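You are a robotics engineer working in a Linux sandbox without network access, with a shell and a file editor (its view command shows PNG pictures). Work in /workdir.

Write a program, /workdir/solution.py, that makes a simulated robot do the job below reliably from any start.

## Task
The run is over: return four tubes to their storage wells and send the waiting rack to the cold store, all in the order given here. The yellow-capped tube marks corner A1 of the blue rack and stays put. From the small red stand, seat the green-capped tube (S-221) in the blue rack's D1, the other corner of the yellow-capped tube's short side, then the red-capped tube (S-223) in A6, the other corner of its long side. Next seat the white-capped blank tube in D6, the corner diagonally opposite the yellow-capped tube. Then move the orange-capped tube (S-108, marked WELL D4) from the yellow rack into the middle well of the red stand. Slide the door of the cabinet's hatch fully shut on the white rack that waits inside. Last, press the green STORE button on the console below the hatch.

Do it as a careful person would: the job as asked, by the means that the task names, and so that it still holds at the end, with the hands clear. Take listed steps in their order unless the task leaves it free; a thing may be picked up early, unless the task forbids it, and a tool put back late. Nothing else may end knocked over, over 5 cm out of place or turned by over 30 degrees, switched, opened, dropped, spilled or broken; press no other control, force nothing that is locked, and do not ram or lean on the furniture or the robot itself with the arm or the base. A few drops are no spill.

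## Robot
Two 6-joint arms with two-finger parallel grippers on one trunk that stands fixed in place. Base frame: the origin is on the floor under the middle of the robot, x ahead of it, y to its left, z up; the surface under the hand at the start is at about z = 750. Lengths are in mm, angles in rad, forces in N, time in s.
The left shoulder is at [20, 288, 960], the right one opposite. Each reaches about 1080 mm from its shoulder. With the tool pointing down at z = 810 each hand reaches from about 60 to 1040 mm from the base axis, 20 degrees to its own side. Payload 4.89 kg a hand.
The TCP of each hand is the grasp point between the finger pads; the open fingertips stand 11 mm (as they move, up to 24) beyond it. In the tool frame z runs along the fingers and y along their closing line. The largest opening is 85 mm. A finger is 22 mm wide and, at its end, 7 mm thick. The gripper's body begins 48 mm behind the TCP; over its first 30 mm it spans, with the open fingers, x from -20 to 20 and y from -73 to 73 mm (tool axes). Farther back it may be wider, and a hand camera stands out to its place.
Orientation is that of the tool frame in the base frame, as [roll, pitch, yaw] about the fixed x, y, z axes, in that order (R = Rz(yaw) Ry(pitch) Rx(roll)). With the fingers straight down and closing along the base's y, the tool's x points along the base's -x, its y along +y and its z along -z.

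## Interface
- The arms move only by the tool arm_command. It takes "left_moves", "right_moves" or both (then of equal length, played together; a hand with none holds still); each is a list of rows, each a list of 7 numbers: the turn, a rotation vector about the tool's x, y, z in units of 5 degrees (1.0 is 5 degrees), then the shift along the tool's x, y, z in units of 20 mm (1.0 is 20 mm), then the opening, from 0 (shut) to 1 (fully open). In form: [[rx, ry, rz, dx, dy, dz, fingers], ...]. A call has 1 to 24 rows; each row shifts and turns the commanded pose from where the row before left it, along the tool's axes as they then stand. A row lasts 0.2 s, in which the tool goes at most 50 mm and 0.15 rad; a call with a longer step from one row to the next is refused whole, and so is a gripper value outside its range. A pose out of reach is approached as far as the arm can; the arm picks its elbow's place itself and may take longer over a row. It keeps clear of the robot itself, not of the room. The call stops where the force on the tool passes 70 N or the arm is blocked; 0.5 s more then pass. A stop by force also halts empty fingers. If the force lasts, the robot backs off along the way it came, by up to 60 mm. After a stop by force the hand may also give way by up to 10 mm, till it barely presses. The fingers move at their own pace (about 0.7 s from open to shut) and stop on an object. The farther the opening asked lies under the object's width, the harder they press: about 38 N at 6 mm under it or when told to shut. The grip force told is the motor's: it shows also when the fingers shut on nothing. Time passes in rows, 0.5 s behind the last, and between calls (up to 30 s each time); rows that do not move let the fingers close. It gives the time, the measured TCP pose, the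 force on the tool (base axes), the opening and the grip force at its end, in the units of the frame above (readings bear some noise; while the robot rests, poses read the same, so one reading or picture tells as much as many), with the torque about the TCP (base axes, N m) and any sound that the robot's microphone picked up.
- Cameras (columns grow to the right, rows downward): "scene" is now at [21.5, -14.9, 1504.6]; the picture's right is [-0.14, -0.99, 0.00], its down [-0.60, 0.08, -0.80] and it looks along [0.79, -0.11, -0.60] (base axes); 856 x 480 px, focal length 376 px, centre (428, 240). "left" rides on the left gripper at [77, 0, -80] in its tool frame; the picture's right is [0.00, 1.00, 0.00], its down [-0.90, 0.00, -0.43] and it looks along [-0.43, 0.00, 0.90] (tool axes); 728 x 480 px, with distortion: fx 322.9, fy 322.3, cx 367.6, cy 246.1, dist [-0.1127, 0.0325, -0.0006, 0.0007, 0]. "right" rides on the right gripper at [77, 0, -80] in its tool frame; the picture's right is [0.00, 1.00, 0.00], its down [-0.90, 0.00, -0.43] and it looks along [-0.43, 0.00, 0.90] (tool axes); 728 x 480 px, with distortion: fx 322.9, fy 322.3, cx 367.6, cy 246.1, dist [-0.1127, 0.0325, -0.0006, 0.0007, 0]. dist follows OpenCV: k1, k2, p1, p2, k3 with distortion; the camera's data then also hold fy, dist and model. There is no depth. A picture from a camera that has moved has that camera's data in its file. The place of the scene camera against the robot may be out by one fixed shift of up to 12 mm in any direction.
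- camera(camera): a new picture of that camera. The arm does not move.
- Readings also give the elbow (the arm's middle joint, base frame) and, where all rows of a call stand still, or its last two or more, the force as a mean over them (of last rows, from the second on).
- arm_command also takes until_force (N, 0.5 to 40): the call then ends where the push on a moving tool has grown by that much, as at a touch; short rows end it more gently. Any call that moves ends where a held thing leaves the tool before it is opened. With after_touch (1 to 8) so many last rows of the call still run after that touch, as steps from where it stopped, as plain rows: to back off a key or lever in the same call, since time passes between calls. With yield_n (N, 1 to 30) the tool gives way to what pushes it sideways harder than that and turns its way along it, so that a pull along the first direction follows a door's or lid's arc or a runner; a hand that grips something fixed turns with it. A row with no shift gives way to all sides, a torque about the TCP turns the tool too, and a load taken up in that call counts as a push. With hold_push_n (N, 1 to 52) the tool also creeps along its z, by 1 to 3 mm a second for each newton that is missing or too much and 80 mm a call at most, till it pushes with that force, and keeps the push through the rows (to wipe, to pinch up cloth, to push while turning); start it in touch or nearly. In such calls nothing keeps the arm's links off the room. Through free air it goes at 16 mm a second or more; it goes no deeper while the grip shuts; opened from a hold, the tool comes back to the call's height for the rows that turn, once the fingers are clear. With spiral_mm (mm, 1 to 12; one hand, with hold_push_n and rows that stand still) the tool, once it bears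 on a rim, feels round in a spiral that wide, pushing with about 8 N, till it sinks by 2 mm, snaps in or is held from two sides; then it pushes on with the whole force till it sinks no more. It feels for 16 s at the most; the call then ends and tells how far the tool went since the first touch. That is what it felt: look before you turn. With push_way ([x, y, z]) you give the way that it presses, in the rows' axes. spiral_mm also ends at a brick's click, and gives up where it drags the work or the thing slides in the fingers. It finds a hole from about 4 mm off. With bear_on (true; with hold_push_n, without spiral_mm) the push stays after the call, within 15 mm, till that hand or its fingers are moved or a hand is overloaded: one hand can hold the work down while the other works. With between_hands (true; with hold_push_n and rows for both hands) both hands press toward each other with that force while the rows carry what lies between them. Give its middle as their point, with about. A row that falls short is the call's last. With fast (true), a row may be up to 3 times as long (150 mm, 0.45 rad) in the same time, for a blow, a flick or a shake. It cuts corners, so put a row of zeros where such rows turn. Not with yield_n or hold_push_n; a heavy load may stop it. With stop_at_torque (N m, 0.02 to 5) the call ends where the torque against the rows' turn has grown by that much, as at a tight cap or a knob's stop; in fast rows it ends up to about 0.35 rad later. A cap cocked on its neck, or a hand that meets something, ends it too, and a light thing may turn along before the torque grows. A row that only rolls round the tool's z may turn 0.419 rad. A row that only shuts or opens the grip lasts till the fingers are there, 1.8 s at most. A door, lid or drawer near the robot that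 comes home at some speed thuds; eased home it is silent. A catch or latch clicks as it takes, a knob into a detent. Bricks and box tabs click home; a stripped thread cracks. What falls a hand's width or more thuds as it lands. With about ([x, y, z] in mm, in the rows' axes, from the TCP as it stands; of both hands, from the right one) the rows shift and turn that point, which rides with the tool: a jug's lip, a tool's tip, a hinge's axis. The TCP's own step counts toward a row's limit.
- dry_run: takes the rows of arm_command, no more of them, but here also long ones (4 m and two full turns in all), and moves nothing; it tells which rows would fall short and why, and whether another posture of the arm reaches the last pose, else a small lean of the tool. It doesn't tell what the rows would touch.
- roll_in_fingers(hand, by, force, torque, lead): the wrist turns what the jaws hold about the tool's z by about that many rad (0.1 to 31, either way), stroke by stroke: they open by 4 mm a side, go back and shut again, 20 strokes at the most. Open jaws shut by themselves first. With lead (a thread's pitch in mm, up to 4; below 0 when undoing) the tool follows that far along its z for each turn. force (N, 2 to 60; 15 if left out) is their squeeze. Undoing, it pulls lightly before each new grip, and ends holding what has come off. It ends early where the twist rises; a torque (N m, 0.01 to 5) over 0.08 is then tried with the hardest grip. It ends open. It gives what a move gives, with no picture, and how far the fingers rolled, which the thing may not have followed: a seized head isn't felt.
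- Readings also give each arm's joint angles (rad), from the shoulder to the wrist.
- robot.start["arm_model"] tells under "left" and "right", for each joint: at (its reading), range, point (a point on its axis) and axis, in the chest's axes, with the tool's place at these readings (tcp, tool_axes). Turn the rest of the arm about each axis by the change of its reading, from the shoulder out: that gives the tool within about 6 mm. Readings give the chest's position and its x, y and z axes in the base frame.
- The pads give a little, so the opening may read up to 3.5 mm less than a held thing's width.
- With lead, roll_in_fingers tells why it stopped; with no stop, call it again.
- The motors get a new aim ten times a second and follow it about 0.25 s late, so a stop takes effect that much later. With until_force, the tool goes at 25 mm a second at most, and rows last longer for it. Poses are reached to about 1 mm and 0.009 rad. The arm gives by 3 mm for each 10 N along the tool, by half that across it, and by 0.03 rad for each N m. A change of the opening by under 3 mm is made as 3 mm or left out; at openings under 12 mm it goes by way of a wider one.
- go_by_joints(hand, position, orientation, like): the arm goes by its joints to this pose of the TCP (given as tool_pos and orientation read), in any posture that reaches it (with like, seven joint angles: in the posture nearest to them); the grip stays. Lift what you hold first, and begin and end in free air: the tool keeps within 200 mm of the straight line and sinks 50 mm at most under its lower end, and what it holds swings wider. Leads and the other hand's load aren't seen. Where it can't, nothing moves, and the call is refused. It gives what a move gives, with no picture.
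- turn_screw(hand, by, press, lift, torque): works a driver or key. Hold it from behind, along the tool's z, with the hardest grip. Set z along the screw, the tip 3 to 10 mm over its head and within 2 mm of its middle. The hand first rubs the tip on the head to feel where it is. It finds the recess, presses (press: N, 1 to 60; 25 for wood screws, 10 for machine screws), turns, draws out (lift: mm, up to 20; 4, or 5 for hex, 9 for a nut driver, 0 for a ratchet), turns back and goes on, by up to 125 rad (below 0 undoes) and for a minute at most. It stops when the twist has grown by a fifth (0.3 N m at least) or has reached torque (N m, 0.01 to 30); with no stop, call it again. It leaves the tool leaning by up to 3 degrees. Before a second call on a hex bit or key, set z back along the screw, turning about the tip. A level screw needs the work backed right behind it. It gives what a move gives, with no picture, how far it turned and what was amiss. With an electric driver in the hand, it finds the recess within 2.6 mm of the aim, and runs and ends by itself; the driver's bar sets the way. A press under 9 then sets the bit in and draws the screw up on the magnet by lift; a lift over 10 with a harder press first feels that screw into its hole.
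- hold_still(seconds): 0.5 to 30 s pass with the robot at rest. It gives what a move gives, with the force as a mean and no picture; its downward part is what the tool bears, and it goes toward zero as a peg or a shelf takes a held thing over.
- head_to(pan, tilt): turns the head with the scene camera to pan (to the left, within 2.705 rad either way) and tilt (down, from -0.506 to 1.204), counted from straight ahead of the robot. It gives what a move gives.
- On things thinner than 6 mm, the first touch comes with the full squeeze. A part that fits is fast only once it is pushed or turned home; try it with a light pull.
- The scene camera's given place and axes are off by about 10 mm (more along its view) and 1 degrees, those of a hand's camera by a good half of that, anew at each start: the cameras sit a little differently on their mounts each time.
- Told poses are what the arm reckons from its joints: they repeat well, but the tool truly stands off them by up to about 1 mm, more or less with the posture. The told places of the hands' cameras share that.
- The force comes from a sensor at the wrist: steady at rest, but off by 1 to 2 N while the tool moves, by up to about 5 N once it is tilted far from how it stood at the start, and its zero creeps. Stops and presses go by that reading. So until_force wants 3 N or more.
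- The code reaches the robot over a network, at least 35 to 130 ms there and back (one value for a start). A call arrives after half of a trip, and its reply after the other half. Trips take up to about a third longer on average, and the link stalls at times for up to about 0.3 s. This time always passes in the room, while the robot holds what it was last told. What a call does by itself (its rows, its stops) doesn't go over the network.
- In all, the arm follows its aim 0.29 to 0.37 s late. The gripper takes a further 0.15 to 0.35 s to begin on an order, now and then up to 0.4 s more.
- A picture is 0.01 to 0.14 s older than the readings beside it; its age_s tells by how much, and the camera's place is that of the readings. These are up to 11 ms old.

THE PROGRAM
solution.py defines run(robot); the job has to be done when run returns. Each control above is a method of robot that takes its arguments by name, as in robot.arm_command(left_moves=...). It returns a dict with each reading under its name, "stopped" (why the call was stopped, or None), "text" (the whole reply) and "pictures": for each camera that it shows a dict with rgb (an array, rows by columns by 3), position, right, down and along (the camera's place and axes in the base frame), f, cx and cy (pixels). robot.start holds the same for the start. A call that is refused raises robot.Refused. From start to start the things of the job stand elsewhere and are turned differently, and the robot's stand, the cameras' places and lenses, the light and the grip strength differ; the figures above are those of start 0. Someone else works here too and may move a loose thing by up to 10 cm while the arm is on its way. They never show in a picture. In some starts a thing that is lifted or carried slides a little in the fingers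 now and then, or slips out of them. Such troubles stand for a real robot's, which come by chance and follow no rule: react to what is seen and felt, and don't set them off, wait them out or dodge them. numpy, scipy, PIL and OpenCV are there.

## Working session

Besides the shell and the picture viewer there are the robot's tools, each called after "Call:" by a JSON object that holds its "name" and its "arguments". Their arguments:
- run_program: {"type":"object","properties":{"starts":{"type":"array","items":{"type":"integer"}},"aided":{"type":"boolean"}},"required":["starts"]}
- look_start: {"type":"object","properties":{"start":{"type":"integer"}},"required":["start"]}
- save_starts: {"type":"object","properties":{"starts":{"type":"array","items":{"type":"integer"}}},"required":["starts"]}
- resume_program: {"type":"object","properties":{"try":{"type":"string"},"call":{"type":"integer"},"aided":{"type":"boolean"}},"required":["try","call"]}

Start 0 reads:
time_s: 0.0
left_tool_pos: [334.7, 196.8, 1350.0]
left_orientation: [3.14, 0.0, 3.142]
left_force: [0.0, 0.0, 0.0]
left_ft_torque: [0.0, 0.0, 0.0]
left_gripper_width: 85.2
left_finger_force: 0.0
left_joint angles: [0.295, -0.232, 0.0, 1.211, 0.979, 1.573, 0.295]
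left_elbow: [-35.1, 442.1, 1374.0]
right_tool_pos: [386.3, -35.9, 1350.0]
right_orientation: [-3.141, 0.0, -3.142]
right_force: [0.0, 0.0, 0.0]
right_ft_torque: [0.0, 0.0, 0.0]
right_gripper_width: 85.2
right_finger_force: 0.0
right_joint angles: [0.599, 0.131, 0.0, 0.873, 1.004, 1.571, 0.599]
right_elbow: [102.0, -382.9, 1381.1]
chest position: [0.0, 0.0, 960.0]
chest axes: [[1.0, -0.0002, 0.0], [0.0002, 1.0, 0.0], [0.0, 0.0, 1.0]]
head pan, tilt: [-0.138, 0.646]
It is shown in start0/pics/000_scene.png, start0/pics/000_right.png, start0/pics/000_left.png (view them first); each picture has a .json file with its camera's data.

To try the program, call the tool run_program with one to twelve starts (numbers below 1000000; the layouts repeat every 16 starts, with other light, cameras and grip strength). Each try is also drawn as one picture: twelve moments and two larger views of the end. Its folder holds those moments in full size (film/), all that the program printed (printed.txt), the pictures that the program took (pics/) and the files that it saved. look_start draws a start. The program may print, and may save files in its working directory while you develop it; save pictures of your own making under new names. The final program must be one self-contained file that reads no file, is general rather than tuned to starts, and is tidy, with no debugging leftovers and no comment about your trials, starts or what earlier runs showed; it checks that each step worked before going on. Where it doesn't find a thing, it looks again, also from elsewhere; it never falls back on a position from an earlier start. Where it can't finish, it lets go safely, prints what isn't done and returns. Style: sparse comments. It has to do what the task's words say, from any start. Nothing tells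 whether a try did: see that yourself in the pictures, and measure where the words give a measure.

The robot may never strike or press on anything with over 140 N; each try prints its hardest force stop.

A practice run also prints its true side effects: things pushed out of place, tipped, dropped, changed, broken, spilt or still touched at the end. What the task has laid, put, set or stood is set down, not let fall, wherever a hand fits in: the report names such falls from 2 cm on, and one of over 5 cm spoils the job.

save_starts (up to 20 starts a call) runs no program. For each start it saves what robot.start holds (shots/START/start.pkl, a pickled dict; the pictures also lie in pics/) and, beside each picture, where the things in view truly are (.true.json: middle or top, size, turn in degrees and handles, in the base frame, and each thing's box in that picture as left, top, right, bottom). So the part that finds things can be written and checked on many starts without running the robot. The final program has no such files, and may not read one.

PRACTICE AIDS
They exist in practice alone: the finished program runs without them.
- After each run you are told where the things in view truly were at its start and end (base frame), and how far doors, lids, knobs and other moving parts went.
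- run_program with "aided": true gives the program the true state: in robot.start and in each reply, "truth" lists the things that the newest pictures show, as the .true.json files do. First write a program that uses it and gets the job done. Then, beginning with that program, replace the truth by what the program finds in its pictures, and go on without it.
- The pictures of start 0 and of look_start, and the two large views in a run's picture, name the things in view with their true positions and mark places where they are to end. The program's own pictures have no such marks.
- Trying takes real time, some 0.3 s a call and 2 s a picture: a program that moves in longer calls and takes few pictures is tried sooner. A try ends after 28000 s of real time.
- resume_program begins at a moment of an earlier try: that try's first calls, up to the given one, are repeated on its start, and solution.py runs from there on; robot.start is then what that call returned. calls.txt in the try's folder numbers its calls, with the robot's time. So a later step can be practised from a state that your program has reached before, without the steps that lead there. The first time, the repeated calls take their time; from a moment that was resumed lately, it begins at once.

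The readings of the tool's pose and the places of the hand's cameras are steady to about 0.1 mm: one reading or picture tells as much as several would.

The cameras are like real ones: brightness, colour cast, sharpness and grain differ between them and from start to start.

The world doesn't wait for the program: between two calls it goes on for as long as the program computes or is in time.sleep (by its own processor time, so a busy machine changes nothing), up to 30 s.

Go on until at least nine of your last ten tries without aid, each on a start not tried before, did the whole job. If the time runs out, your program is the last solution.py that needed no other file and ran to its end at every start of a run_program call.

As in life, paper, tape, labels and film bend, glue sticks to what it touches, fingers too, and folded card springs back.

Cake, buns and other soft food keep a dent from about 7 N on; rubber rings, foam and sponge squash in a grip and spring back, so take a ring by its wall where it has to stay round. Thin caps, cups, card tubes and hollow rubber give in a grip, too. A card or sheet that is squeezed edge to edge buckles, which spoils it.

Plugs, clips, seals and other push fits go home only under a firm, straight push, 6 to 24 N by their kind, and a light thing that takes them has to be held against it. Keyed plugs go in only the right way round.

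```bash
cd /workdir; ls -laR . | head -50; cat start0/pics/*.json; nproc; free -g; python3 -V; pip list 2>/dev/null
```

```text
.:
total 16
drwxr-xr-x  4 agent agent 4096 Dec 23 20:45 .
drwxr-xr-x 22 root  root  4096 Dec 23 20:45 ..
drwxr-xr-x  2 agent agent 4096 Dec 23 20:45 pics
drwxr-xr-x  3 agent agent 4096 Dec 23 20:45 start0

./pics:
total 8
drwxr-xr-x 2 agent agent 4096 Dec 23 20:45 .
drwxr-xr-x 4 agent agent 4096 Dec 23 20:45 ..

./start0:
total 12
drwxr-xr-x 3 agent agent 4096 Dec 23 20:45 .
drwxr-xr-x 4 agent agent 4096 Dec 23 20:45 ..
drwxr-xr-x 2 agent agent 4096 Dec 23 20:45 pics

./start0/pics:
total 1568
drwxr-xr-x 2 agent agent   4096 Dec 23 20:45 .
drwxr-xr-x 3 agent agent   4096 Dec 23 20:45 ..
-rw-r--r-- 1 agent agent    272 Jan  1  1970 000_left.json
-rw-r--r-- 1 agent agent 514508 Jan  1  1970 000_left.png
-rw-r--r-- 1 agent agent    268 Jan  1  1970 000_right.json
-rw-r--r-- 1 agent agent 428034 Jan  1  1970 000_right.png
-rw-r--r-- 1 agent agent    195 Jan  1  1970 000_scene.json
-rw-r--r-- 1 agent agent 637809 Jan  1  1970 000_scene.png
{"position": [258.1, 195.7, 1430.7], "right": [0.0005, 1.0, 0.0008], "down": [0.9031, -0.0009, 0.4295], "along": [0.4295, 0.0005, -0.9031], "f": 322.9, "cx": 367.6, "cy": 246.1, "fy": 322.3, "dist": [-0.1127, 0.0325, -0.0006, 0.0007, 0], "model": "radial", "age_s": 0.038}{"position": [310.0, -35.4, 1430.1], "right": [-0.0, 1.0, -0.001], "down": [0.903, 0.0004, 0.4296], "along": [0.4296, -0.0009, -0.903], "f": 322.9, "cx": 367.6, "cy": 246.1, "fy": 322.3, "dist": [-0.1127, 0.0325, -0.0006, 0.0007, 0], "model": "radial", "age_s": 0.052}{"position": [21.5, -14.9, 1504.6], "right": [-0.137, -0.9906, 0.0], "down": [-0.5955, 0.0823, -0.7991], "along": [0.7916, -0.1095, -0.6012], "f": 376.4, "cx": 428.0, "cy": 240.0, "age_s":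 0.049}2
               total        used        free      shared  buff/cache   available
Mem:               3           0           3           0           0           3
Swap:              0           0           0
Python 3.13.15
```

View /workdir/start0/pics/000_scene.png

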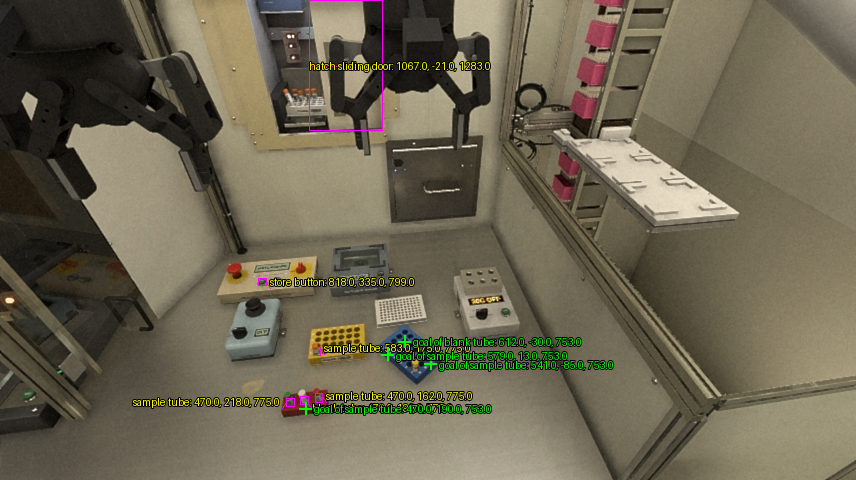

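View /workdir/start0/pics/000_right.png

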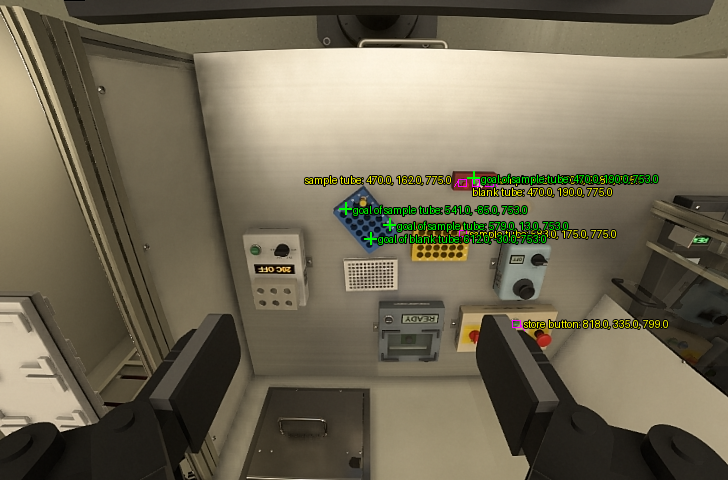

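View /workdir/start0/pics/000_left.png

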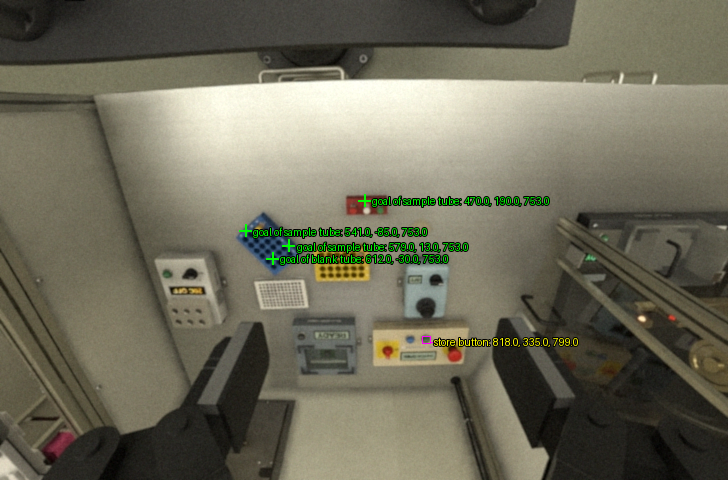

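Call:
{"name": "save_starts", "arguments": {"starts": [0,1,2,3,4,5,6,7,8,9,10,11,12,13,14,15]}}

```text
shots/0: start.pkl, pics/000_scene.true.json, pics/000_right.true.json, pics/000_left.true.json
shots/1: start.pkl, pics/000_scene.true.json, pics/000_right.true.json, pics/000_left.true.json
shots/2: start.pkl, pics/000_scene.true.json, pics/000_right.true.json, pics/000_left.true.json
shots/3: start.pkl, pics/000_scene.true.json, pics/000_right.true.json, pics/000_left.true.json
shots/4: start.pkl, pics/000_scene.true.json, pics/000_right.true.json, pics/000_left.true.json
shots/5: start.pkl, pics/000_scene.true.json, pics/000_right.true.json, pics/000_left.true.json
shots/6: start.pkl, pics/000_scene.true.json, pics/000_right.true.json, pics/000_left.true.json
shots/7: start.pkl, pics/000_scene.true.json, pics/000_right.true.json, pics/000_left.true.json
shots/8: start.pkl, pics/000_scene.true.json, pics/000_right.true.json, pics/000_left.true.json
shots/9: start.pkl, pics/000_scene.true.json, pics/000_right.true.json, pics/000_left.true.json
shots/10: start.pkl, pics/000_scene.true.json, pics/000_right.true.json, pics/000_left.true.json
shots/11: start.pkl, pics/000_scene.true.json, pics/000_right.true.json, pics/000_left.true.json
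shots/12: start.pkl, pics/000_scene.true.json, pics/000_right.true.json, pics/000_left.true.json
shots/13: start.pkl, pics/000_scene.true.json, pics/000_right.true.json, pics/000_left.true.json
shots/14: start.pkl, pics/000_scene.true.json, pics/000_right.true.json, pics/000_left.true.json
shots/15: start.pkl, pics/000_scene.true.json, pics/000_right.true.json, pics/000_left.true.json
```

```bash
cd /workdir; ls shots/0/pics; cat shots/0/pics/000_scene.true.json; echo; cat shots/0/pics/000_right.true.json; echo; python3 -c "
import pickle
s=pickle.load(open('shots/0/start.pkl','rb'))
for k,v in s.items():
    if k=='pictures':
        for c,p in v.items(): print(c,{a:(b if a!='rgb' else b.shape) for a,b in p.items()})
    else: print(k,repr(v))
"; python3 -c "
import numpy,scipy,cv2,PIL;print(numpy.__version__,scipy.__version__,cv2.__version__,PIL.__version__)"; python3 -c "import matplotlib"
```

```text
000_left.json
000_left.png
000_left.true.json
000_right.json
000_right.png
000_right.true.json
000_scene.json
000_scene.png
000_scene.true.json
{"time_s": 0.0, "things": [{"name": "sample tube", "centre": [470.0, 218.0, 775.0], "size": [12.0, 12.0, 44.0], "yaw": -90.0, "tilt": 0, "foot_top_z": [753.0, 797.0], "box": [286, 398, 294, 406]}, {"name": "blue rack well d-one", "top": [541.0, -85.0, 753.0], "size": [15.0, 15.0], "yaw": 38.0}, {"name": "sample tube", "centre": [470.0, 162.0, 775.0], "size": [12.0, 12.0, 44.0], "yaw": -90.0, "tilt": 0, "foot_top_z": [753.0, 797.0], "box": [315, 393, 322, 402]}, {"name": "blue rack well a-six", "top": [579.0, 13.0, 753.0], "size": [15.0, 15.0], "yaw": 38.0}, {"name": "blank tube", "centre": [470.0, 190.0, 775.0], "size": [12.0, 12.0, 44.0], "yaw": -90.0, "tilt": 0, "foot_top_z": [753.0, 797.0], "box": [300, 396, 308, 404]}, {"name":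 "blue rack well d-six", "top": [612.0, -30.0, 753.0], "size": [15.0, 15.0], "yaw": 38.0}, {"name": "sample tube", "centre": [583.0, 175.0, 775.0], "size": [12.0, 12.0, 44.0], "yaw": -90.0, "tilt": 0, "foot_top_z": [753.0, 797.0], "box": [313, 347, 320, 355]}, {"name": "small tube stand centre well", "top": [470.0, 190.0, 753.0], "size": [15.0, 15.0], "yaw": -90.0}, {"name": "hatch sliding door", "centre": [1067.0, -21.0, 1283.0], "handles": [[1021.0, 89.0, 1240.0]], "moves": "slides", "axis": [0.0, -1.0, 0.0], "now": 142.0, "shut_open": [0.0, 232.0], "box": [309, 0, 382, 130]}, {"name": "store button", "centre": [818.0, 335.0, 799.0], "handles": [[818.0, 335.0, 802.0]], "moves": "slides", "axis": [0.0, 0.0, -1.0], "now": -0.0, "shut_open": [0.0, 3.0], "box": [258, 278, 266, 285]}]}
{"time_s": 0.0, "things": [{"name": "sample tube", "centre": [470.0, 218.0, 775.0], "size": [12.0, 12.0, 44.0], "yaw": -90.0, "tilt": 0, "foot_top_z": [753.0, 797.0], "box": [485, 179, 493, 186]}, {"name": "blue rack well d-one", "top": [541.0, -85.0, 753.0], "size": [15.0, 15.0], "yaw": 38.0}, {"name": "sample tube", "centre": [470.0, 162.0, 775.0], "size": [12.0, 12.0, 44.0], "yaw": -90.0, "tilt": 0, "foot_top_z": [753.0, 797.0], "box": [458, 179, 466, 186]}, {"name": "blue rack well a-six", "top": [579.0, 13.0, 753.0], "size": [15.0, 15.0], "yaw": 38.0}, {"name": "blank tube", "centre": [470.0, 190.0, 775.0], "size": [12.0, 12.0, 44.0], "yaw": -90.0, "tilt": 0, "foot_top_z": [753.0, 797.0], "box": [472, 179, 479, 186]}, {"name": "blue rack well d-six", "top": [612.0, -30.0, 753.0], "size": [15.0, 15.0], "yaw": 38.0}, {"name": "sample tube", "centre": [583.0, 175.0, 775.0], "size": [12.0, 12.0, 44.0], "yaw": -90.0, "tilt": 0, "foot_top_z": [753.0, 797.0], "box": [459, 230, 466, 236]}, {"name":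 "small tube stand centre well", "top": [470.0, 190.0, 753.0], "size": [15.0, 15.0], "yaw": -90.0}, {"name": "hatch sliding door", "centre": [1067.0, -21.0, 1283.0], "handles": [[1021.0, 89.0, 1240.0]], "moves": "slides", "axis": [0.0, -1.0, 0.0], "now": 142.0, "shut_open": [0.0, 232.0]}, {"name": "store button", "centre": [818.0, 335.0, 799.0], "handles": [[818.0, 335.0, 802.0]], "moves": "slides", "axis": [0.0, 0.0, -1.0], "now": -0.0, "shut_open": [0.0, 3.0], "box": [512, 320, 520, 327]}]}
stopped None
text 'time_s: 0.0\nleft_tool_pos: [334.7, 196.8, 1350.0]\nleft_orientation: [3.14, 0.0, 3.142]\nleft_force: [0.0, 0.0, 0.0]\nleft_ft_torque: [0.0, 0.0, 0.0]\nleft_gripper_width: 85.2\nleft_finger_force: 0.0\nleft_joint angles: [0.295, -0.232, 0.0, 1.211, 0.979, 1.573, 0.295]\nleft_elbow: [-35.1, 442.1, 1374.0]\nright_tool_pos: [386.3, -35.9, 1350.0]\nright_orientation: [-3.141, 0.0, -3.142]\nright_force: [0.0, 0.0, 0.0]\nright_ft_torque: [0.0, 0.0, 0.0]\nright_gripper_width: 85.2\nright_finger_force: 0.0\nright_joint angles: [0.599, 0.131, 0.0, 0.873, 1.004, 1.571, 0.599]\nright_elbow: [102.0, -382.9, 1381.1]\nchest position: [0.0, 0.0, 960.0]\nchest axes: [[1.0, -0.0002, 0.0], [0.0002, 1.0, 0.0], [0.0, 0.0, 1.0]]\nhead pan, tilt: [-0.138, 0.646]'
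time_s 0.0
left_tool_pos [334.7, 196.8, 1350.0]
left_orientation [3.14, 0.0, 3.142]
left_force [0.0, 0.0, 0.0]
left_ft_torque [0.0, 0.0, 0.0]
left_gripper_width 85.2
left_finger_force 0.0
left_joint angles [0.295, -0.232, 0.0, 1.211, 0.979, 1.573, 0.295]
left_elbow [-35.1, 442.1, 1374.0]
right_tool_pos [386.3, -35.9, 1350.0]
right_orientation [-3.141, 0.0, -3.142]
right_force [0.0, 0.0, 0.0]
right_ft_torque [0.0, 0.0, 0.0]
right_gripper_width 85.2
right_finger_force 0.0
right_joint angles [0.599, 0.131, 0.0, 0.873, 1.004, 1.571, 0.599]
right_elbow [102.0, -382.9, 1381.1]
chest position [0.0, 0.0, 960.0]
chest axes [[1.0, -0.0002, 0.0], [0.0002, 1.0, 0.0], [0.0, 0.0, 1.0]]
head pan, tilt [-0.138, 0.646]
scene {'position': array([  21.5,  -14.9, 1504.6]), 'right': array([-0.137 , -0.9906,  0.    ]), 'down': array([-0.5955,  0.0823, -0.7991]), 'along': array([ 0.7916, -0.1095, -0.6012]), 'f': 376.4, 'cx': 428.0, 'cy': 240.0, 'age_s': 0.049, 'rgb': (480, 856, 3)}
right {'position': array([ 310. ,  -35.4, 1430.1]), 'right': array([-0.   ,  1.   , -0.001]), 'down': array([9.030e-01, 4.000e-04, 4.296e-01]), 'along': array([ 4.296e-01, -9.000e-04, -9.030e-01]), 'f': 322.9, 'cx': 367.6, 'cy': 246.1, 'fy': 322.3, 'dist': array([-0.1127,  0.0325, -0.0006,  0.0007,  0.    ]), 'model': 'radial', 'age_s': 0.052, 'rgb': (480, 728, 3)}
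left {'position': array([ 258.1,  195.7, 1430.7]), 'right': array([5.e-04, 1.e+00, 8.e-04]), 'down': array([ 9.031e-01, -9.000e-04,  4.295e-01]), 'along': array([ 4.295e-01,  5.000e-04, -9.031e-01]), 'f': 322.9, 'cx': 367.6, 'cy': 246.1, 'fy': 322.3, 'dist': array([-0.1127,  0.0325, -0.0006,  0.0007,  0.    ]), 'model': 'radial', 'age_s': 0.038, 'rgb': (480, 728, 3)}
arm_model {'left': {'at': [0.29496, -0.23213, 0.0, 1.21161, 0.9793, 1.57237, 0.29444], 'range': [[-2.96706, 2.96706], [-1.65806, 1.95477], [0.0, 0.0], [0.03491, 2.86234], [-1.15192, 4.76475], [-2.96706, 2.96706], [-3.05433, 3.05433]], 'point': [[60.0, 420.0, 0.0], [19.9, 288.0, 0.0], [19.9, 288.0, 0.0], [-35.6, 441.7, 413.6], [275.8, 347.1, 632.1], [238.9, 225.6, 632.1], [334.6, 196.7, 532.1]], 'axis': [[0.0, 0.0, -1.0], [0.2906, 0.9568, 0.0], [0.0, 0.0, 0.0], [0.2906, 0.9568, 0.0], [-0.2906, -0.9568, 0.0], [0.9568, -0.2906, -0.0002], [-0.0002, -0.0015, 1.0]], 'slides': [False, False, False, False, False, False, False], 'tcp': [334.7, 196.9, 390.0], 'tool_axes': [[-1.0, 0.0005, -0.0002], [0.0005, 1.0, 0.0015], [0.0002, 0.0015, -1.0]]}, 'right': {'at': [0.59795, 0.1309, 0.0, 0.87284, 1.00356, 1.5708, 0.59795], 'range': [[-2.96706, 2.96706], [-1.65806, 1.95477], [0.0, 0.0], [0.03491, 2.86234], [-1.15192, 4.76475], [-2.96706, 2.96706], [-3.05433, 3.05433]], 'point': [[60.0, -420.0, 0.0], [-17.7, -305.9, 0.0], [-17.7, -305.9, 0.0], [101.9, -383.0, 421.4], [375.1, -196.9, 631.9], [303.6, -91.9, 631.9], [386.3, -35.6, 531.9]], 'axis': [[0.0, 0.0, 1.0], [-0.563, 0.8265, 0.0], [0.0, 0.0, 0.0], [-0.563, 0.8265, 0.0], [0.563, -0.8265, 0.0], [-0.8265, -0.563, 0.0001], [0.0, -0.0001, -1.0]], 'slides': [False, False, False, False, False, False, False], 'tcp': [386.3, -35.6, 389.9], 'tool_axes': [[-1.0, -0.0001, 0.0], [-0.0001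, 1.0, -0.0001], [0.0, -0.0001, -1.0]]}}
2.3.5 1.16.1 4.12.0 12.3.0Traceback (most recent call last):
  File "<string>", line 1, in <module>
    import matplotlib
ModuleNotFoundError: No module named 'matplotlib'
```

```bash
cd /workdir; cat > summ.py <<'E'
import json,pickle
for s in range(16):
    st=pickle.load(open(f'shots/{s}/start.pkl','rb'))
    print('==',s,st['left_tool_pos'],st['right_tool_pos'],st['chest position'],st['chest axes'][0],st['head pan, tilt'],st['pictures']['scene']['position'],st['pictures']['scene']['f'],st['pictures']['left']['f'])
    seen={}
    for c in ['scene','right','left']:
        for t in json.load(open(f'shots/{s}/pics/000_{c}.true.json'))['things']:
            p=t.get('centre',t.get('top'))
            seen[(t['name'],tuple(p))]=t
    for (n,p),t in seen.items():
        print('  ',n[:28],p,t.get('yaw',''),t.get('handles',''),t.get('axis',''),t.get('now',''),t.get('shut_open',''), t.get('size',''))
E
python3 summ.py
```

```text
== 0 [334.7, 196.8, 1350.0] [386.3, -35.9, 1350.0] [0.0, 0.0, 960.0] [1.0, -0.0002, 0.0] [-0.138, 0.646] [  21.5  -14.9 1504.6] 376.4 322.9
   sample tube (470.0, 218.0, 775.0) -90.0     [12.0, 12.0, 44.0]
   blue rack well d-one (541.0, -85.0, 753.0) 38.0     [15.0, 15.0]
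   sample tube (470.0, 162.0, 775.0) -90.0     [12.0, 12.0, 44.0]
   blue rack well a-six (579.0, 13.0, 753.0) 38.0     [15.0, 15.0]
   blank tube (470.0, 190.0, 775.0) -90.0     [12.0, 12.0, 44.0]
   blue rack well d-six (612.0, -30.0, 753.0) 38.0     [15.0, 15.0]
   sample tube (583.0, 175.0, 775.0) -90.0     [12.0, 12.0, 44.0]
   small tube stand centre well (470.0, 190.0, 753.0) -90.0     [15.0, 15.0]
   hatch sliding door (1067.0, -21.0, 1283.0)  [[1021.0, 89.0, 1240.0]] [0.0, -1.0, 0.0] 142.0 [0.0, 232.0] 
   store button (818.0, 335.0, 799.0)  [[818.0, 335.0, 802.0]] [0.0, 0.0, -1.0] -0.0 [0.0, 3.0] 
== 1 [366.3, 301.5, 1400.3] [381.6, -66.0, 1350.0] [-0.1, 0.1, 960.0] [1.0, 0.0, 0.0] [-0.094, 0.621] [  23.3  -10.4 1507.2] 287.2 322.9
   sample tube (470.0, 218.0, 775.0) -90.0     [12.0, 12.0, 44.0]
   blue rack well d-one (534.0, 9.0, 753.0) -99.0     [15.0, 15.0]
   sample tube (470.0, 162.0, 775.0) -90.0     [12.0, 12.0, 44.0]
   blue rack well a-six (572.0, -89.0, 753.0) -99.0     [15.0, 15.0]
   blank tube (470.0, 190.0, 775.0) -90.0     [12.0, 12.0, 44.0]
   blue rack well d-six (519.0, -80.0, 753.0) -99.0     [15.0, 15.0]
   sample tube (583.0, 175.0, 775.0) -90.0     [12.0, 12.0, 44.0]
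   small tube stand centre well (470.0, 190.0, 753.0) -90.0     [15.0, 15.0]
   hatch sliding door (1067.0, -21.0, 1283.0)  [[1021.0, 89.0, 1240.0]] [0.0, -1.0, 0.0] 142.0 [0.0, 232.0] 
   store button (818.0, 335.0, 799.0)  [[818.0, 335.0, 802.0]] [0.0, 0.0, -1.0] -0.0 [0.0, 3.0] 
   clear guard door (650.0, 611.0, 1416.0)  [[704.0, 568.0, 832.0]] [0.0, 0.0, -1.0] 0.0 [0.0, 60.0] 
== 2 [381.0, 281.4, 1350.2] [384.4, -49.1, 1350.3] [-0.1, 0.1, 960.1] [1.0, 0.0, 0.0] [0.426, 0.632] [  13.5   45.1 1505.9] 395.0 322.9
   sample tube (470.0, 218.0, 775.0) -90.0     [12.0, 12.0, 44.0]
   blue rack well d-one (475.0, -16.0, 753.0) -31.0     [15.0, 15.0]
   sample tube (470.0, 162.0, 775.0) -90.0     [12.0, 12.0, 44.0]
   blue rack well a-six (579.0, -16.0, 753.0) -31.0     [15.0, 15.0]
   blank tube (470.0, 190.0, 775.0) -90.0     [12.0, 12.0, 44.0]
   blue rack well d-six (552.0, -62.0, 753.0) -31.0     [15.0, 15.0]
   sample tube (583.0, 175.0, 775.0) -90.0     [12.0, 12.0, 44.0]
   small tube stand centre well (470.0, 190.0, 753.0) -90.0     [15.0, 15.0]
   hatch sliding door (1067.0, -21.0, 1283.0)  [[1021.0, 89.0, 1240.0]] [0.0, -1.0, 0.0] 142.0 [0.0, 232.0] 
   store button (818.0, 335.0, 799.0)  [[818.0, 335.0, 802.0]] [0.0, 0.0, -1.0] -0.0 [0.0, 3.0] 
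   expired sample tube (502.0, 30.0, 775.0) -19.0     [12.0, 12.0, 44.0]
   clear guard door (650.0, 611.0, 1416.0)  [[704.0, 568.0, 832.0]] [0.0, 0.0, -1.0] 0.0 [0.0, 60.0] 
== 3 [379.1, 284.3, 1349.5] [385.4, -44.8, 1389.7] [-0.0, -0.1, 960.0] [1.0, -0.0002, 0.0] [-0.091, 0.742] [  16.8   -9.4 1494.3] 308.6 322.9
   sample tube (470.0, 218.0, 775.0) -90.0     [12.0, 12.0, 44.0]
   blue rack well d-one (588.0, -8.0, 753.0) 166.0     [15.0, 15.0]
   blue rack well a-six (488.0, -38.0, 753.0) 166.0     [15.0, 15.0]
   blue rack well d-six (501.0, 14.0, 753.0) 166.0     [15.0, 15.0]
   small tube stand centre well (470.0, 190.0, 753.0) -90.0     [15.0, 15.0]
   hatch sliding door (1067.0, -21.0, 1283.0)  [[1021.0, 89.0, 1240.0]] [0.0, -1.0, 0.0] 142.0 [0.0, 232.0] 
   store button (818.0, 335.0, 799.0)  [[818.0, 335.0, 802.0]] [0.0, 0.0, -1.0] -0.0 [0.0, 3.0] 
   expired sample tube (575.0, -60.0, 775.0) 178.0     [12.0, 12.0, 44.0]
   clear guard door (651.0, 611.0, 1416.0)  [[704.0, 568.0, 832.0]] [0.0, 0.0, -1.0] 0.0 [0.0, 60.0] 
== 4 [319.2, 220.0, 1351.0] [380.7, -75.3, 1349.3] [-0.1, 0.1, 960.0] [1.0, -0.0002, 0.0] [0.112, 0.724] [  17.7   11.6 1496.2] 312.5 322.9
   sample tube (470.0, 218.0, 775.0) -90.0     [12.0, 12.0, 44.0]
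   blue rack well d-one (484.0, -33.0, 753.0) -17.0     [15.0, 15.0]
   sample tube (470.0, 162.0, 775.0) -90.0     [12.0, 12.0, 44.0]
   blue rack well a-six (586.0, -7.0, 753.0) -17.0     [15.0, 15.0]
   blank tube (470.0, 190.0, 775.0) -90.0     [12.0, 12.0, 44.0]
   blue rack well d-six (570.0, -59.0, 753.0) -17.0     [15.0, 15.0]
   sample tube (583.0, 175.0, 775.0) -90.0     [12.0, 12.0, 44.0]
   small tube stand centre well (470.0, 190.0, 753.0) -90.0     [15.0, 15.0]
   hatch sliding door (1067.0, -21.0, 1283.0)  [[1021.0, 89.0, 1240.0]] [0.0, -1.0, 0.0] 142.0 [0.0, 232.0] 
   store button (818.0, 335.0, 799.0)  [[818.0, 335.0, 802.0]] [0.0, 0.0, -1.0] -0.0 [0.0, 3.0] 
== 5 [361.6, 306.7, 1349.7] [387.5, -24.6, 1349.8] [0.2, 0.1, 960.0] [1.0, -0.0002, 0.0] [-0.059, 0.613] [  23.9   -6.5 1508.2] 351.6 322.9
   sample tube (470.0, 218.0, 775.0) -90.0     [12.0, 12.0, 44.0]
   blue rack well d-one (483.0, 39.0, 753.0) -107.0     [15.0, 15.0]
   sample tube (470.0, 162.0, 775.0) -90.0     [12.0, 12.0, 44.0]
   blue rack well a-six (507.0, -63.0, 753.0) -107.0     [15.0, 15.0]
   blank tube (470.0, 190.0, 775.0) -90.0     [12.0, 12.0, 44.0]
   blue rack well d-six (456.0, -47.0, 753.0) -107.0     [15.0, 15.0]
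   small tube stand centre well (470.0, 190.0, 753.0) -90.0     [15.0, 15.0]
   hatch sliding door (1067.0, -21.0, 1283.0)  [[1021.0, 89.0, 1240.0]] [0.0, -1.0, 0.0] 142.0 [0.0, 232.0] 
   store button (818.0, 335.0, 799.0)  [[818.0, 335.0, 802.0]] [0.0, 0.0, -1.0] -0.0 [0.0, 3.0] 
   expired sample tube (534.0, 23.0, 775.0) -95.0     [12.0, 12.0, 44.0]
   clear guard door (651.0, 611.0, 1416.0)  [[704.0, 568.0, 832.0]] [0.0, 0.0, -1.0] 0.0 [0.0, 60.0] 
== 6 [316.7, 224.0, 1400.5] [376.9, -93.0, 1350.1] [-0.0, -0.1, 960.1] [1.0, -0.0002, 0.0] [0.241, 0.675] [  17.9   25.4 1501.4] 365.5 322.9
   sample tube (470.0, 218.0, 775.0) -90.0     [12.0, 12.0, 44.0]
   blue rack well d-one (567.0, -86.0, 753.0) 72.0     [15.0, 15.0]
   sample tube (470.0, 162.0, 775.0) -90.0     [12.0, 12.0, 44.0]
   blue rack well a-six (543.0, 16.0, 753.0) 72.0     [15.0, 15.0]
   blank tube (470.0, 190.0, 775.0) -90.0     [12.0, 12.0, 44.0]
   blue rack well d-six (594.0, -1.0, 753.0) 72.0     [15.0, 15.0]
   sample tube (583.0, 175.0, 775.0) -90.0     [12.0, 12.0, 44.0]
   small tube stand centre well (470.0, 190.0, 753.0) -90.0     [15.0, 15.0]
   hatch sliding door (1067.0, -21.0, 1283.0)  [[1021.0, 89.0, 1240.0]] [0.0, -1.0, 0.0] 142.0 [0.0, 232.0] 
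   store button (818.0, 335.0, 799.0)  [[818.0, 335.0, 802.0]] [0.0, 0.0, -1.0] -0.0 [0.0, 3.0] 
   expired sample tube (516.0, -70.0, 775.0) 84.0     [12.0, 12.0, 44.0]
== 7 [381.9, 68.1, 1350.2] [324.6, -213.0, 1399.0] [-0.2, 0.0, 960.0] [1.0, -0.0002, 0.0] [0.024, 0.585] [  25.4    2.8 1511.3] 332.2 322.9
   blue rack well d-one (603.0, -264.0, 753.0) -176.0     [15.0, 15.0]
   sample tube (470.0, -138.0, 775.0) -90.0     [12.0, 12.0, 44.0]
   blue rack well a-six (517.0, -324.0, 753.0) -176.0     [15.0, 15.0]
   blue rack well d-six (513.0, -271.0, 753.0) -176.0     [15.0, 15.0]
   small tube stand centre well (470.0, -110.0, 753.0) -90.0     [15.0, 15.0]
   hatch sliding door (1067.0, -321.0, 1283.0)  [[1021.0, -211.0, 1240.0]] [0.0, -1.0, 0.0] 142.0 [0.0, 232.0] 
   store button (818.0, 35.0, 799.0)  [[818.0, 35.0, 802.0]] [0.0, 0.0, -1.0] -0.0 [0.0, 3.0] 
   expired sample tube (607.0, -318.0, 775.0) -164.0     [12.0, 12.0, 44.0]
   clear guard door (650.0, 311.0, 1416.0)  [[704.0, 268.0, 832.0]] [0.0, 0.0, -1.0] 0.0 [0.0, 60.0] 
== 8 [311.4, 231.4, 1406.1] [377.3, -90.9, 1349.9] [-0.1, -0.1, 959.9] [1.0, -0.0002, 0.0] [0.347, 0.606] [  17.9   37.6 1508.9] 288.3 322.9
   sample tube (470.0, 218.0, 775.0) -90.0     [12.0, 12.0, 44.0]
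   blue rack well d-one (492.0, -19.0, 753.0) -12.0     [15.0, 15.0]
   sample tube (470.0, 162.0, 775.0) -90.0     [12.0, 12.0, 44.0]
   blue rack well a-six (592.0, 15.0, 753.0) -12.0     [15.0, 15.0]
   blank tube (470.0, 190.0, 775.0) -90.0     [12.0, 12.0, 44.0]
   blue rack well d-six (580.0, -38.0, 753.0) -12.0     [15.0, 15.0]
   sample tube (583.0, 175.0, 775.0) -90.0     [12.0, 12.0, 44.0]
   small tube stand centre well (470.0, 190.0, 753.0) -90.0     [15.0, 15.0]
   hatch sliding door (1067.0, -21.0, 1283.0)  [[1021.0, 89.0, 1240.0]] [0.0, -1.0, 0.0] 142.0 [0.0, 232.0] 
   store button (818.0, 335.0, 799.0)  [[818.0, 335.0, 802.0]] [0.0, 0.0, -1.0] -0.0 [0.0, 3.0] 
== 9 [365.3, 302.4, 1349.8] [384.6, -50.5, 1349.6] [0.1, -0.2, 960.0] [1.0, -0.0002, 0.0] [0.532, 0.73] [   3.5   52.7 1495.5] 322.6 322.9
   sample tube (470.0, 218.0, 775.0) -90.0     [12.0, 12.0, 44.0]
   blue rack well d-one (558.0, -79.0, 753.0) 53.0     [15.0, 15.0]
   blue rack well a-six (570.0, 25.0, 753.0) 53.0     [15.0, 15.0]
   blank tube (470.0, 190.0, 775.0) -90.0     [12.0, 12.0, 44.0]
   blue rack well d-six (613.0, -8.0, 753.0) 53.0     [15.0, 15.0]
   small tube stand centre well (470.0, 190.0, 753.0) -90.0     [15.0, 15.0]
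   hatch sliding door (1067.0, -21.0, 1283.0)  [[1021.0, 89.0, 1240.0]] [0.0, -1.0, 0.0] 142.0 [0.0, 232.0] 
   store button (818.0, 335.0, 799.0)  [[818.0, 335.0, 802.0]] [0.0, 0.0, -1.0] -0.0 [0.0, 3.0] 
   expired sample tube (515.0, -46.0, 775.0) 65.0     [12.0, 12.0, 44.0]
   clear guard door (651.0, 611.0, 1416.0)  [[704.0, 568.0, 832.0]] [0.0, 0.0, -1.0] 0.0 [0.0, 60.0] 
== 10 [377.5, 286.4, 1350.4] [385.5, -41.8, 1350.4] [0.1, 0.3, 960.0] [1.0, -0.0002, 0.0] [0.394, 0.646] [  14.3   41.7 1504.6] 304.6 322.9
   sample tube (470.0, 218.0, 775.0) -90.0     [12.0, 12.0, 44.0]
   blue rack well d-one (556.0, 34.0, 753.0) -176.0     [15.0, 15.0]
   sample tube (470.0, 162.0, 775.0) -90.0     [12.0, 12.0, 44.0]
   blue rack well a-six (470.0, -26.0, 753.0) -176.0     [15.0, 15.0]
   blank tube (470.0, 190.0, 775.0) -90.0     [12.0, 12.0, 44.0]
   blue rack well d-six (466.0, 27.0, 753.0) -176.0     [15.0, 15.0]
   sample tube (583.0, 175.0, 775.0) -90.0     [12.0, 12.0, 44.0]
   small tube stand centre well (470.0, 190.0, 753.0) -90.0     [15.0, 15.0]
   hatch sliding door (1067.0, -21.0, 1283.0)  [[1021.0, 89.0, 1240.0]] [0.0, -1.0, 0.0] 142.0 [0.0, 232.0] 
   store button (818.0, 335.0, 799.0)  [[818.0, 335.0, 802.0]] [0.0, 0.0, -1.0] -0.0 [0.0, 3.0] 
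   expired sample tube (560.0, -20.0, 775.0) -164.0     [12.0, 12.0, 44.0]
   clear guard door (651.0, 611.0, 1416.0)  [[704.0, 568.0, 832.0]] [0.0, 0.0, -1.0] 0.0 [0.0, 60.0] 
== 11 [373.4, 292.3, 1349.9] [378.5, -83.0, 1349.8] [0.1, -0.0, 960.1] [1.0, -0.0002, 0.0] [0.25, 0.686] [  17.2   26.2 1500.2] 345.4 322.9
   sample tube (470.0, 218.0, 775.0) -90.0     [12.0, 12.0, 44.0]
   blue rack well d-one (526.0, 22.0, 753.0) -124.0     [15.0, 15.0]
   sample tube (470.0, 162.0, 775.0) -90.0     [12.0, 12.0, 44.0]
   blue rack well a-six (520.0, -82.0, 753.0) -124.0     [15.0, 15.0]
   blank tube (470.0, 190.0, 775.0) -90.0     [12.0, 12.0, 44.0]
   blue rack well d-six (475.0, -52.0, 753.0) -124.0     [15.0, 15.0]
   sample tube (583.0, 175.0, 775.0) -90.0     [12.0, 12.0, 44.0]
   small tube stand centre well (470.0, 190.0, 753.0) -90.0     [15.0, 15.0]
   hatch sliding door (1067.0, -21.0, 1283.0)  [[1021.0, 89.0, 1240.0]] [0.0, -1.0, 0.0] 142.0 [0.0, 232.0] 
   store button (818.0, 335.0, 799.0)  [[818.0, 335.0, 802.0]] [0.0, 0.0, -1.0] -0.0 [0.0, 3.0] 
   expired sample tube (571.0, -8.0, 775.0) -112.0     [12.0, 12.0, 44.0]
   clear guard door (651.0, 611.0, 1416.0)  [[704.0, 568.0, 832.0]] [0.0, 0.0, -1.0] 0.0 [0.0, 60.0] 
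== 12 [352.4, 317.5, 1390.3] [375.3, -98.3, 1349.1] [-0.1, -0.3, 959.8] [1.0, -0.0002, 0.0] [0.351, 0.602] [  17.9   38.  1509.2] 333.7 322.9
   sample tube (470.0, 218.0, 775.0) -90.0     [12.0, 12.0, 44.0]
   blue rack well d-one (565.0, -73.0, 753.0) 86.0     [15.0, 15.0]
   sample tube (470.0, 162.0, 775.0) -90.0     [12.0, 12.0, 44.0]
   blue rack well a-six (517.0, 20.0, 753.0) 86.0     [15.0, 15.0]
   blank tube (470.0, 190.0, 775.0) -90.0     [12.0, 12.0, 44.0]
   blue rack well d-six (571.0, 17.0, 753.0) 86.0     [15.0, 15.0]
   sample tube (583.0, 175.0, 775.0) -90.0     [12.0, 12.0, 44.0]
   small tube stand centre well (470.0, 190.0, 753.0) -90.0     [15.0, 15.0]
   hatch sliding door (1067.0, -21.0, 1283.0)  [[1021.0, 89.0, 1240.0]] [0.0, -1.0, 0.0] 142.0 [0.0, 232.0] 
   store button (818.0, 335.0, 799.0)  [[818.0, 335.0, 802.0]] [0.0, 0.0, -1.0] -0.0 [0.0, 3.0] 
   expired sample tube (511.0, -69.0, 775.0) 98.0     [12.0, 12.0, 44.0]
   clear guard door (651.0, 611.0, 1416.0)  [[704.0, 568.0, 832.0]] [0.0, 0.0, -1.0] 0.0 [0.0, 60.0] 
== 13 [314.1, 228.4, 1385.3] [384.3, -59.0, 1350.1] [-0.0, 0.0, 959.9] [1.0, -0.0002, 0.0] [0.534, 0.642] [   7.6   55.5 1505. ] 316.6 322.9
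   sample tube (470.0, 218.0, 775.0) -90.0     [12.0, 12.0, 44.0]
   blue rack well d-one (450.0, -23.0, 753.0) -27.0     [15.0, 15.0]
   sample tube (470.0, 162.0, 775.0) -90.0     [12.0, 12.0, 44.0]
   blue rack well a-six (554.0, -15.0, 753.0) -27.0     [15.0, 15.0]
   blank tube (470.0, 190.0, 775.0) -90.0     [12.0, 12.0, 44.0]
   blue rack well d-six (530.0, -64.0, 753.0) -27.0     [15.0, 15.0]
   small tube stand centre well (470.0, 190.0, 753.0) -90.0     [15.0, 15.0]
   hatch sliding door (1067.0, -21.0, 1283.0)  [[1021.0, 89.0, 1240.0]] [0.0, -1.0, 0.0] 142.0 [0.0, 232.0] 
   store button (818.0, 335.0, 799.0)  [[818.0, 335.0, 802.0]] [0.0, 0.0, -1.0] -0.0 [0.0, 3.0] 
   expired sample tube (474.0, 25.0, 775.0) -15.0     [12.0, 12.0, 44.0]
== 14 [357.4, 312.0, 1371.3] [379.9, -76.7, 1348.9] [-0.0, -0.1, 959.9] [1.0, -0.0002, 0.0] [0.297, 0.63] [  18.6   31.8 1506.2] 330.2 322.9
   sample tube (470.0, 218.0, 775.0) -90.0     [12.0, 12.0, 44.0]
   blue rack well d-one (538.0, -90.0, 753.0) 57.0     [15.0, 15.0]
   sample tube (470.0, 162.0, 775.0) -90.0     [12.0, 12.0, 44.0]
   blue rack well a-six (540.0, 15.0, 753.0) 57.0     [15.0, 15.0]
   blank tube (470.0, 190.0, 775.0) -90.0     [12.0, 12.0, 44.0]
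   blue rack well d-six (586.0, -14.0, 753.0) 57.0     [15.0, 15.0]
   sample tube (583.0, 175.0, 775.0) -90.0     [12.0, 12.0, 44.0]
   small tube stand centre well (470.0, 190.0, 753.0) -90.0     [15.0, 15.0]
   hatch sliding door (1067.0, -21.0, 1283.0)  [[1021.0, 89.0, 1240.0]] [0.0, -1.0, 0.0] 142.0 [0.0, 232.0] 
   store button (818.0, 335.0, 799.0)  [[818.0, 335.0, 802.0]] [0.0, 0.0, -1.0] -0.0 [0.0, 3.0] 
   expired sample tube (492.0, -61.0, 775.0) 69.0     [12.0, 12.0, 44.0]
   clear guard door (651.0, 611.0, 1416.0)  [[704.0, 568.0, 832.0]] [0.0, 0.0, -1.0] 0.0 [0.0, 60.0] 
== 15 [377.5, 287.4, 1349.7] [385.4, -44.7, 1390.8] [0.1, -0.0, 960.0] [1.0, -0.0002, 0.0] [-0.005, 0.616] [ 2.4000e+01 -5.0000e-01  1.5078e+03] 331.6 322.9
   sample tube (470.0, 218.0, 775.0) -90.0     [12.0, 12.0, 44.0]
   blue rack well d-one (574.0, 7.0, 753.0) -171.0     [15.0, 15.0]
   blue rack well a-six (494.0, -61.0, 753.0) -171.0     [15.0, 15.0]
   blue rack well d-six (485.0, -8.0, 753.0) -171.0     [15.0, 15.0]
   small tube stand centre well (470.0, 190.0, 753.0) -90.0     [15.0, 15.0]
   hatch sliding door (1067.0, -21.0, 1283.0)  [[1021.0, 89.0, 1240.0]] [0.0, -1.0, 0.0] 142.0 [0.0, 232.0] 
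   store button (818.0, 335.0, 799.0)  [[818.0, 335.0, 802.0]] [0.0, 0.0, -1.0] -0.0 [0.0, 3.0] 
   expired sample tube (583.0, -46.0, 775.0) -159.0     [12.0, 12.0, 44.0]
   clear guard door (651.0, 611.0, 1416.0)  [[704.0, 568.0, 832.0]] [0.0, 0.0, -1.0] 0.0 [0.0, 60.0] 
```

```bash
cd /workdir; mkdir -p v; python3 -c "
import cv2,numpy as np
for k in range(2):
    ims=[cv2.imread(f'shots/{s}/pics/000_scene.png') for s in range(8*k,8*k+8)]
    cv2.imwrite(f'v/sc{k}.png',np.vstack([np.hstack(ims[i:i+2]) for i in range(0,8,2)]))
"
```

```text
(no output)
```

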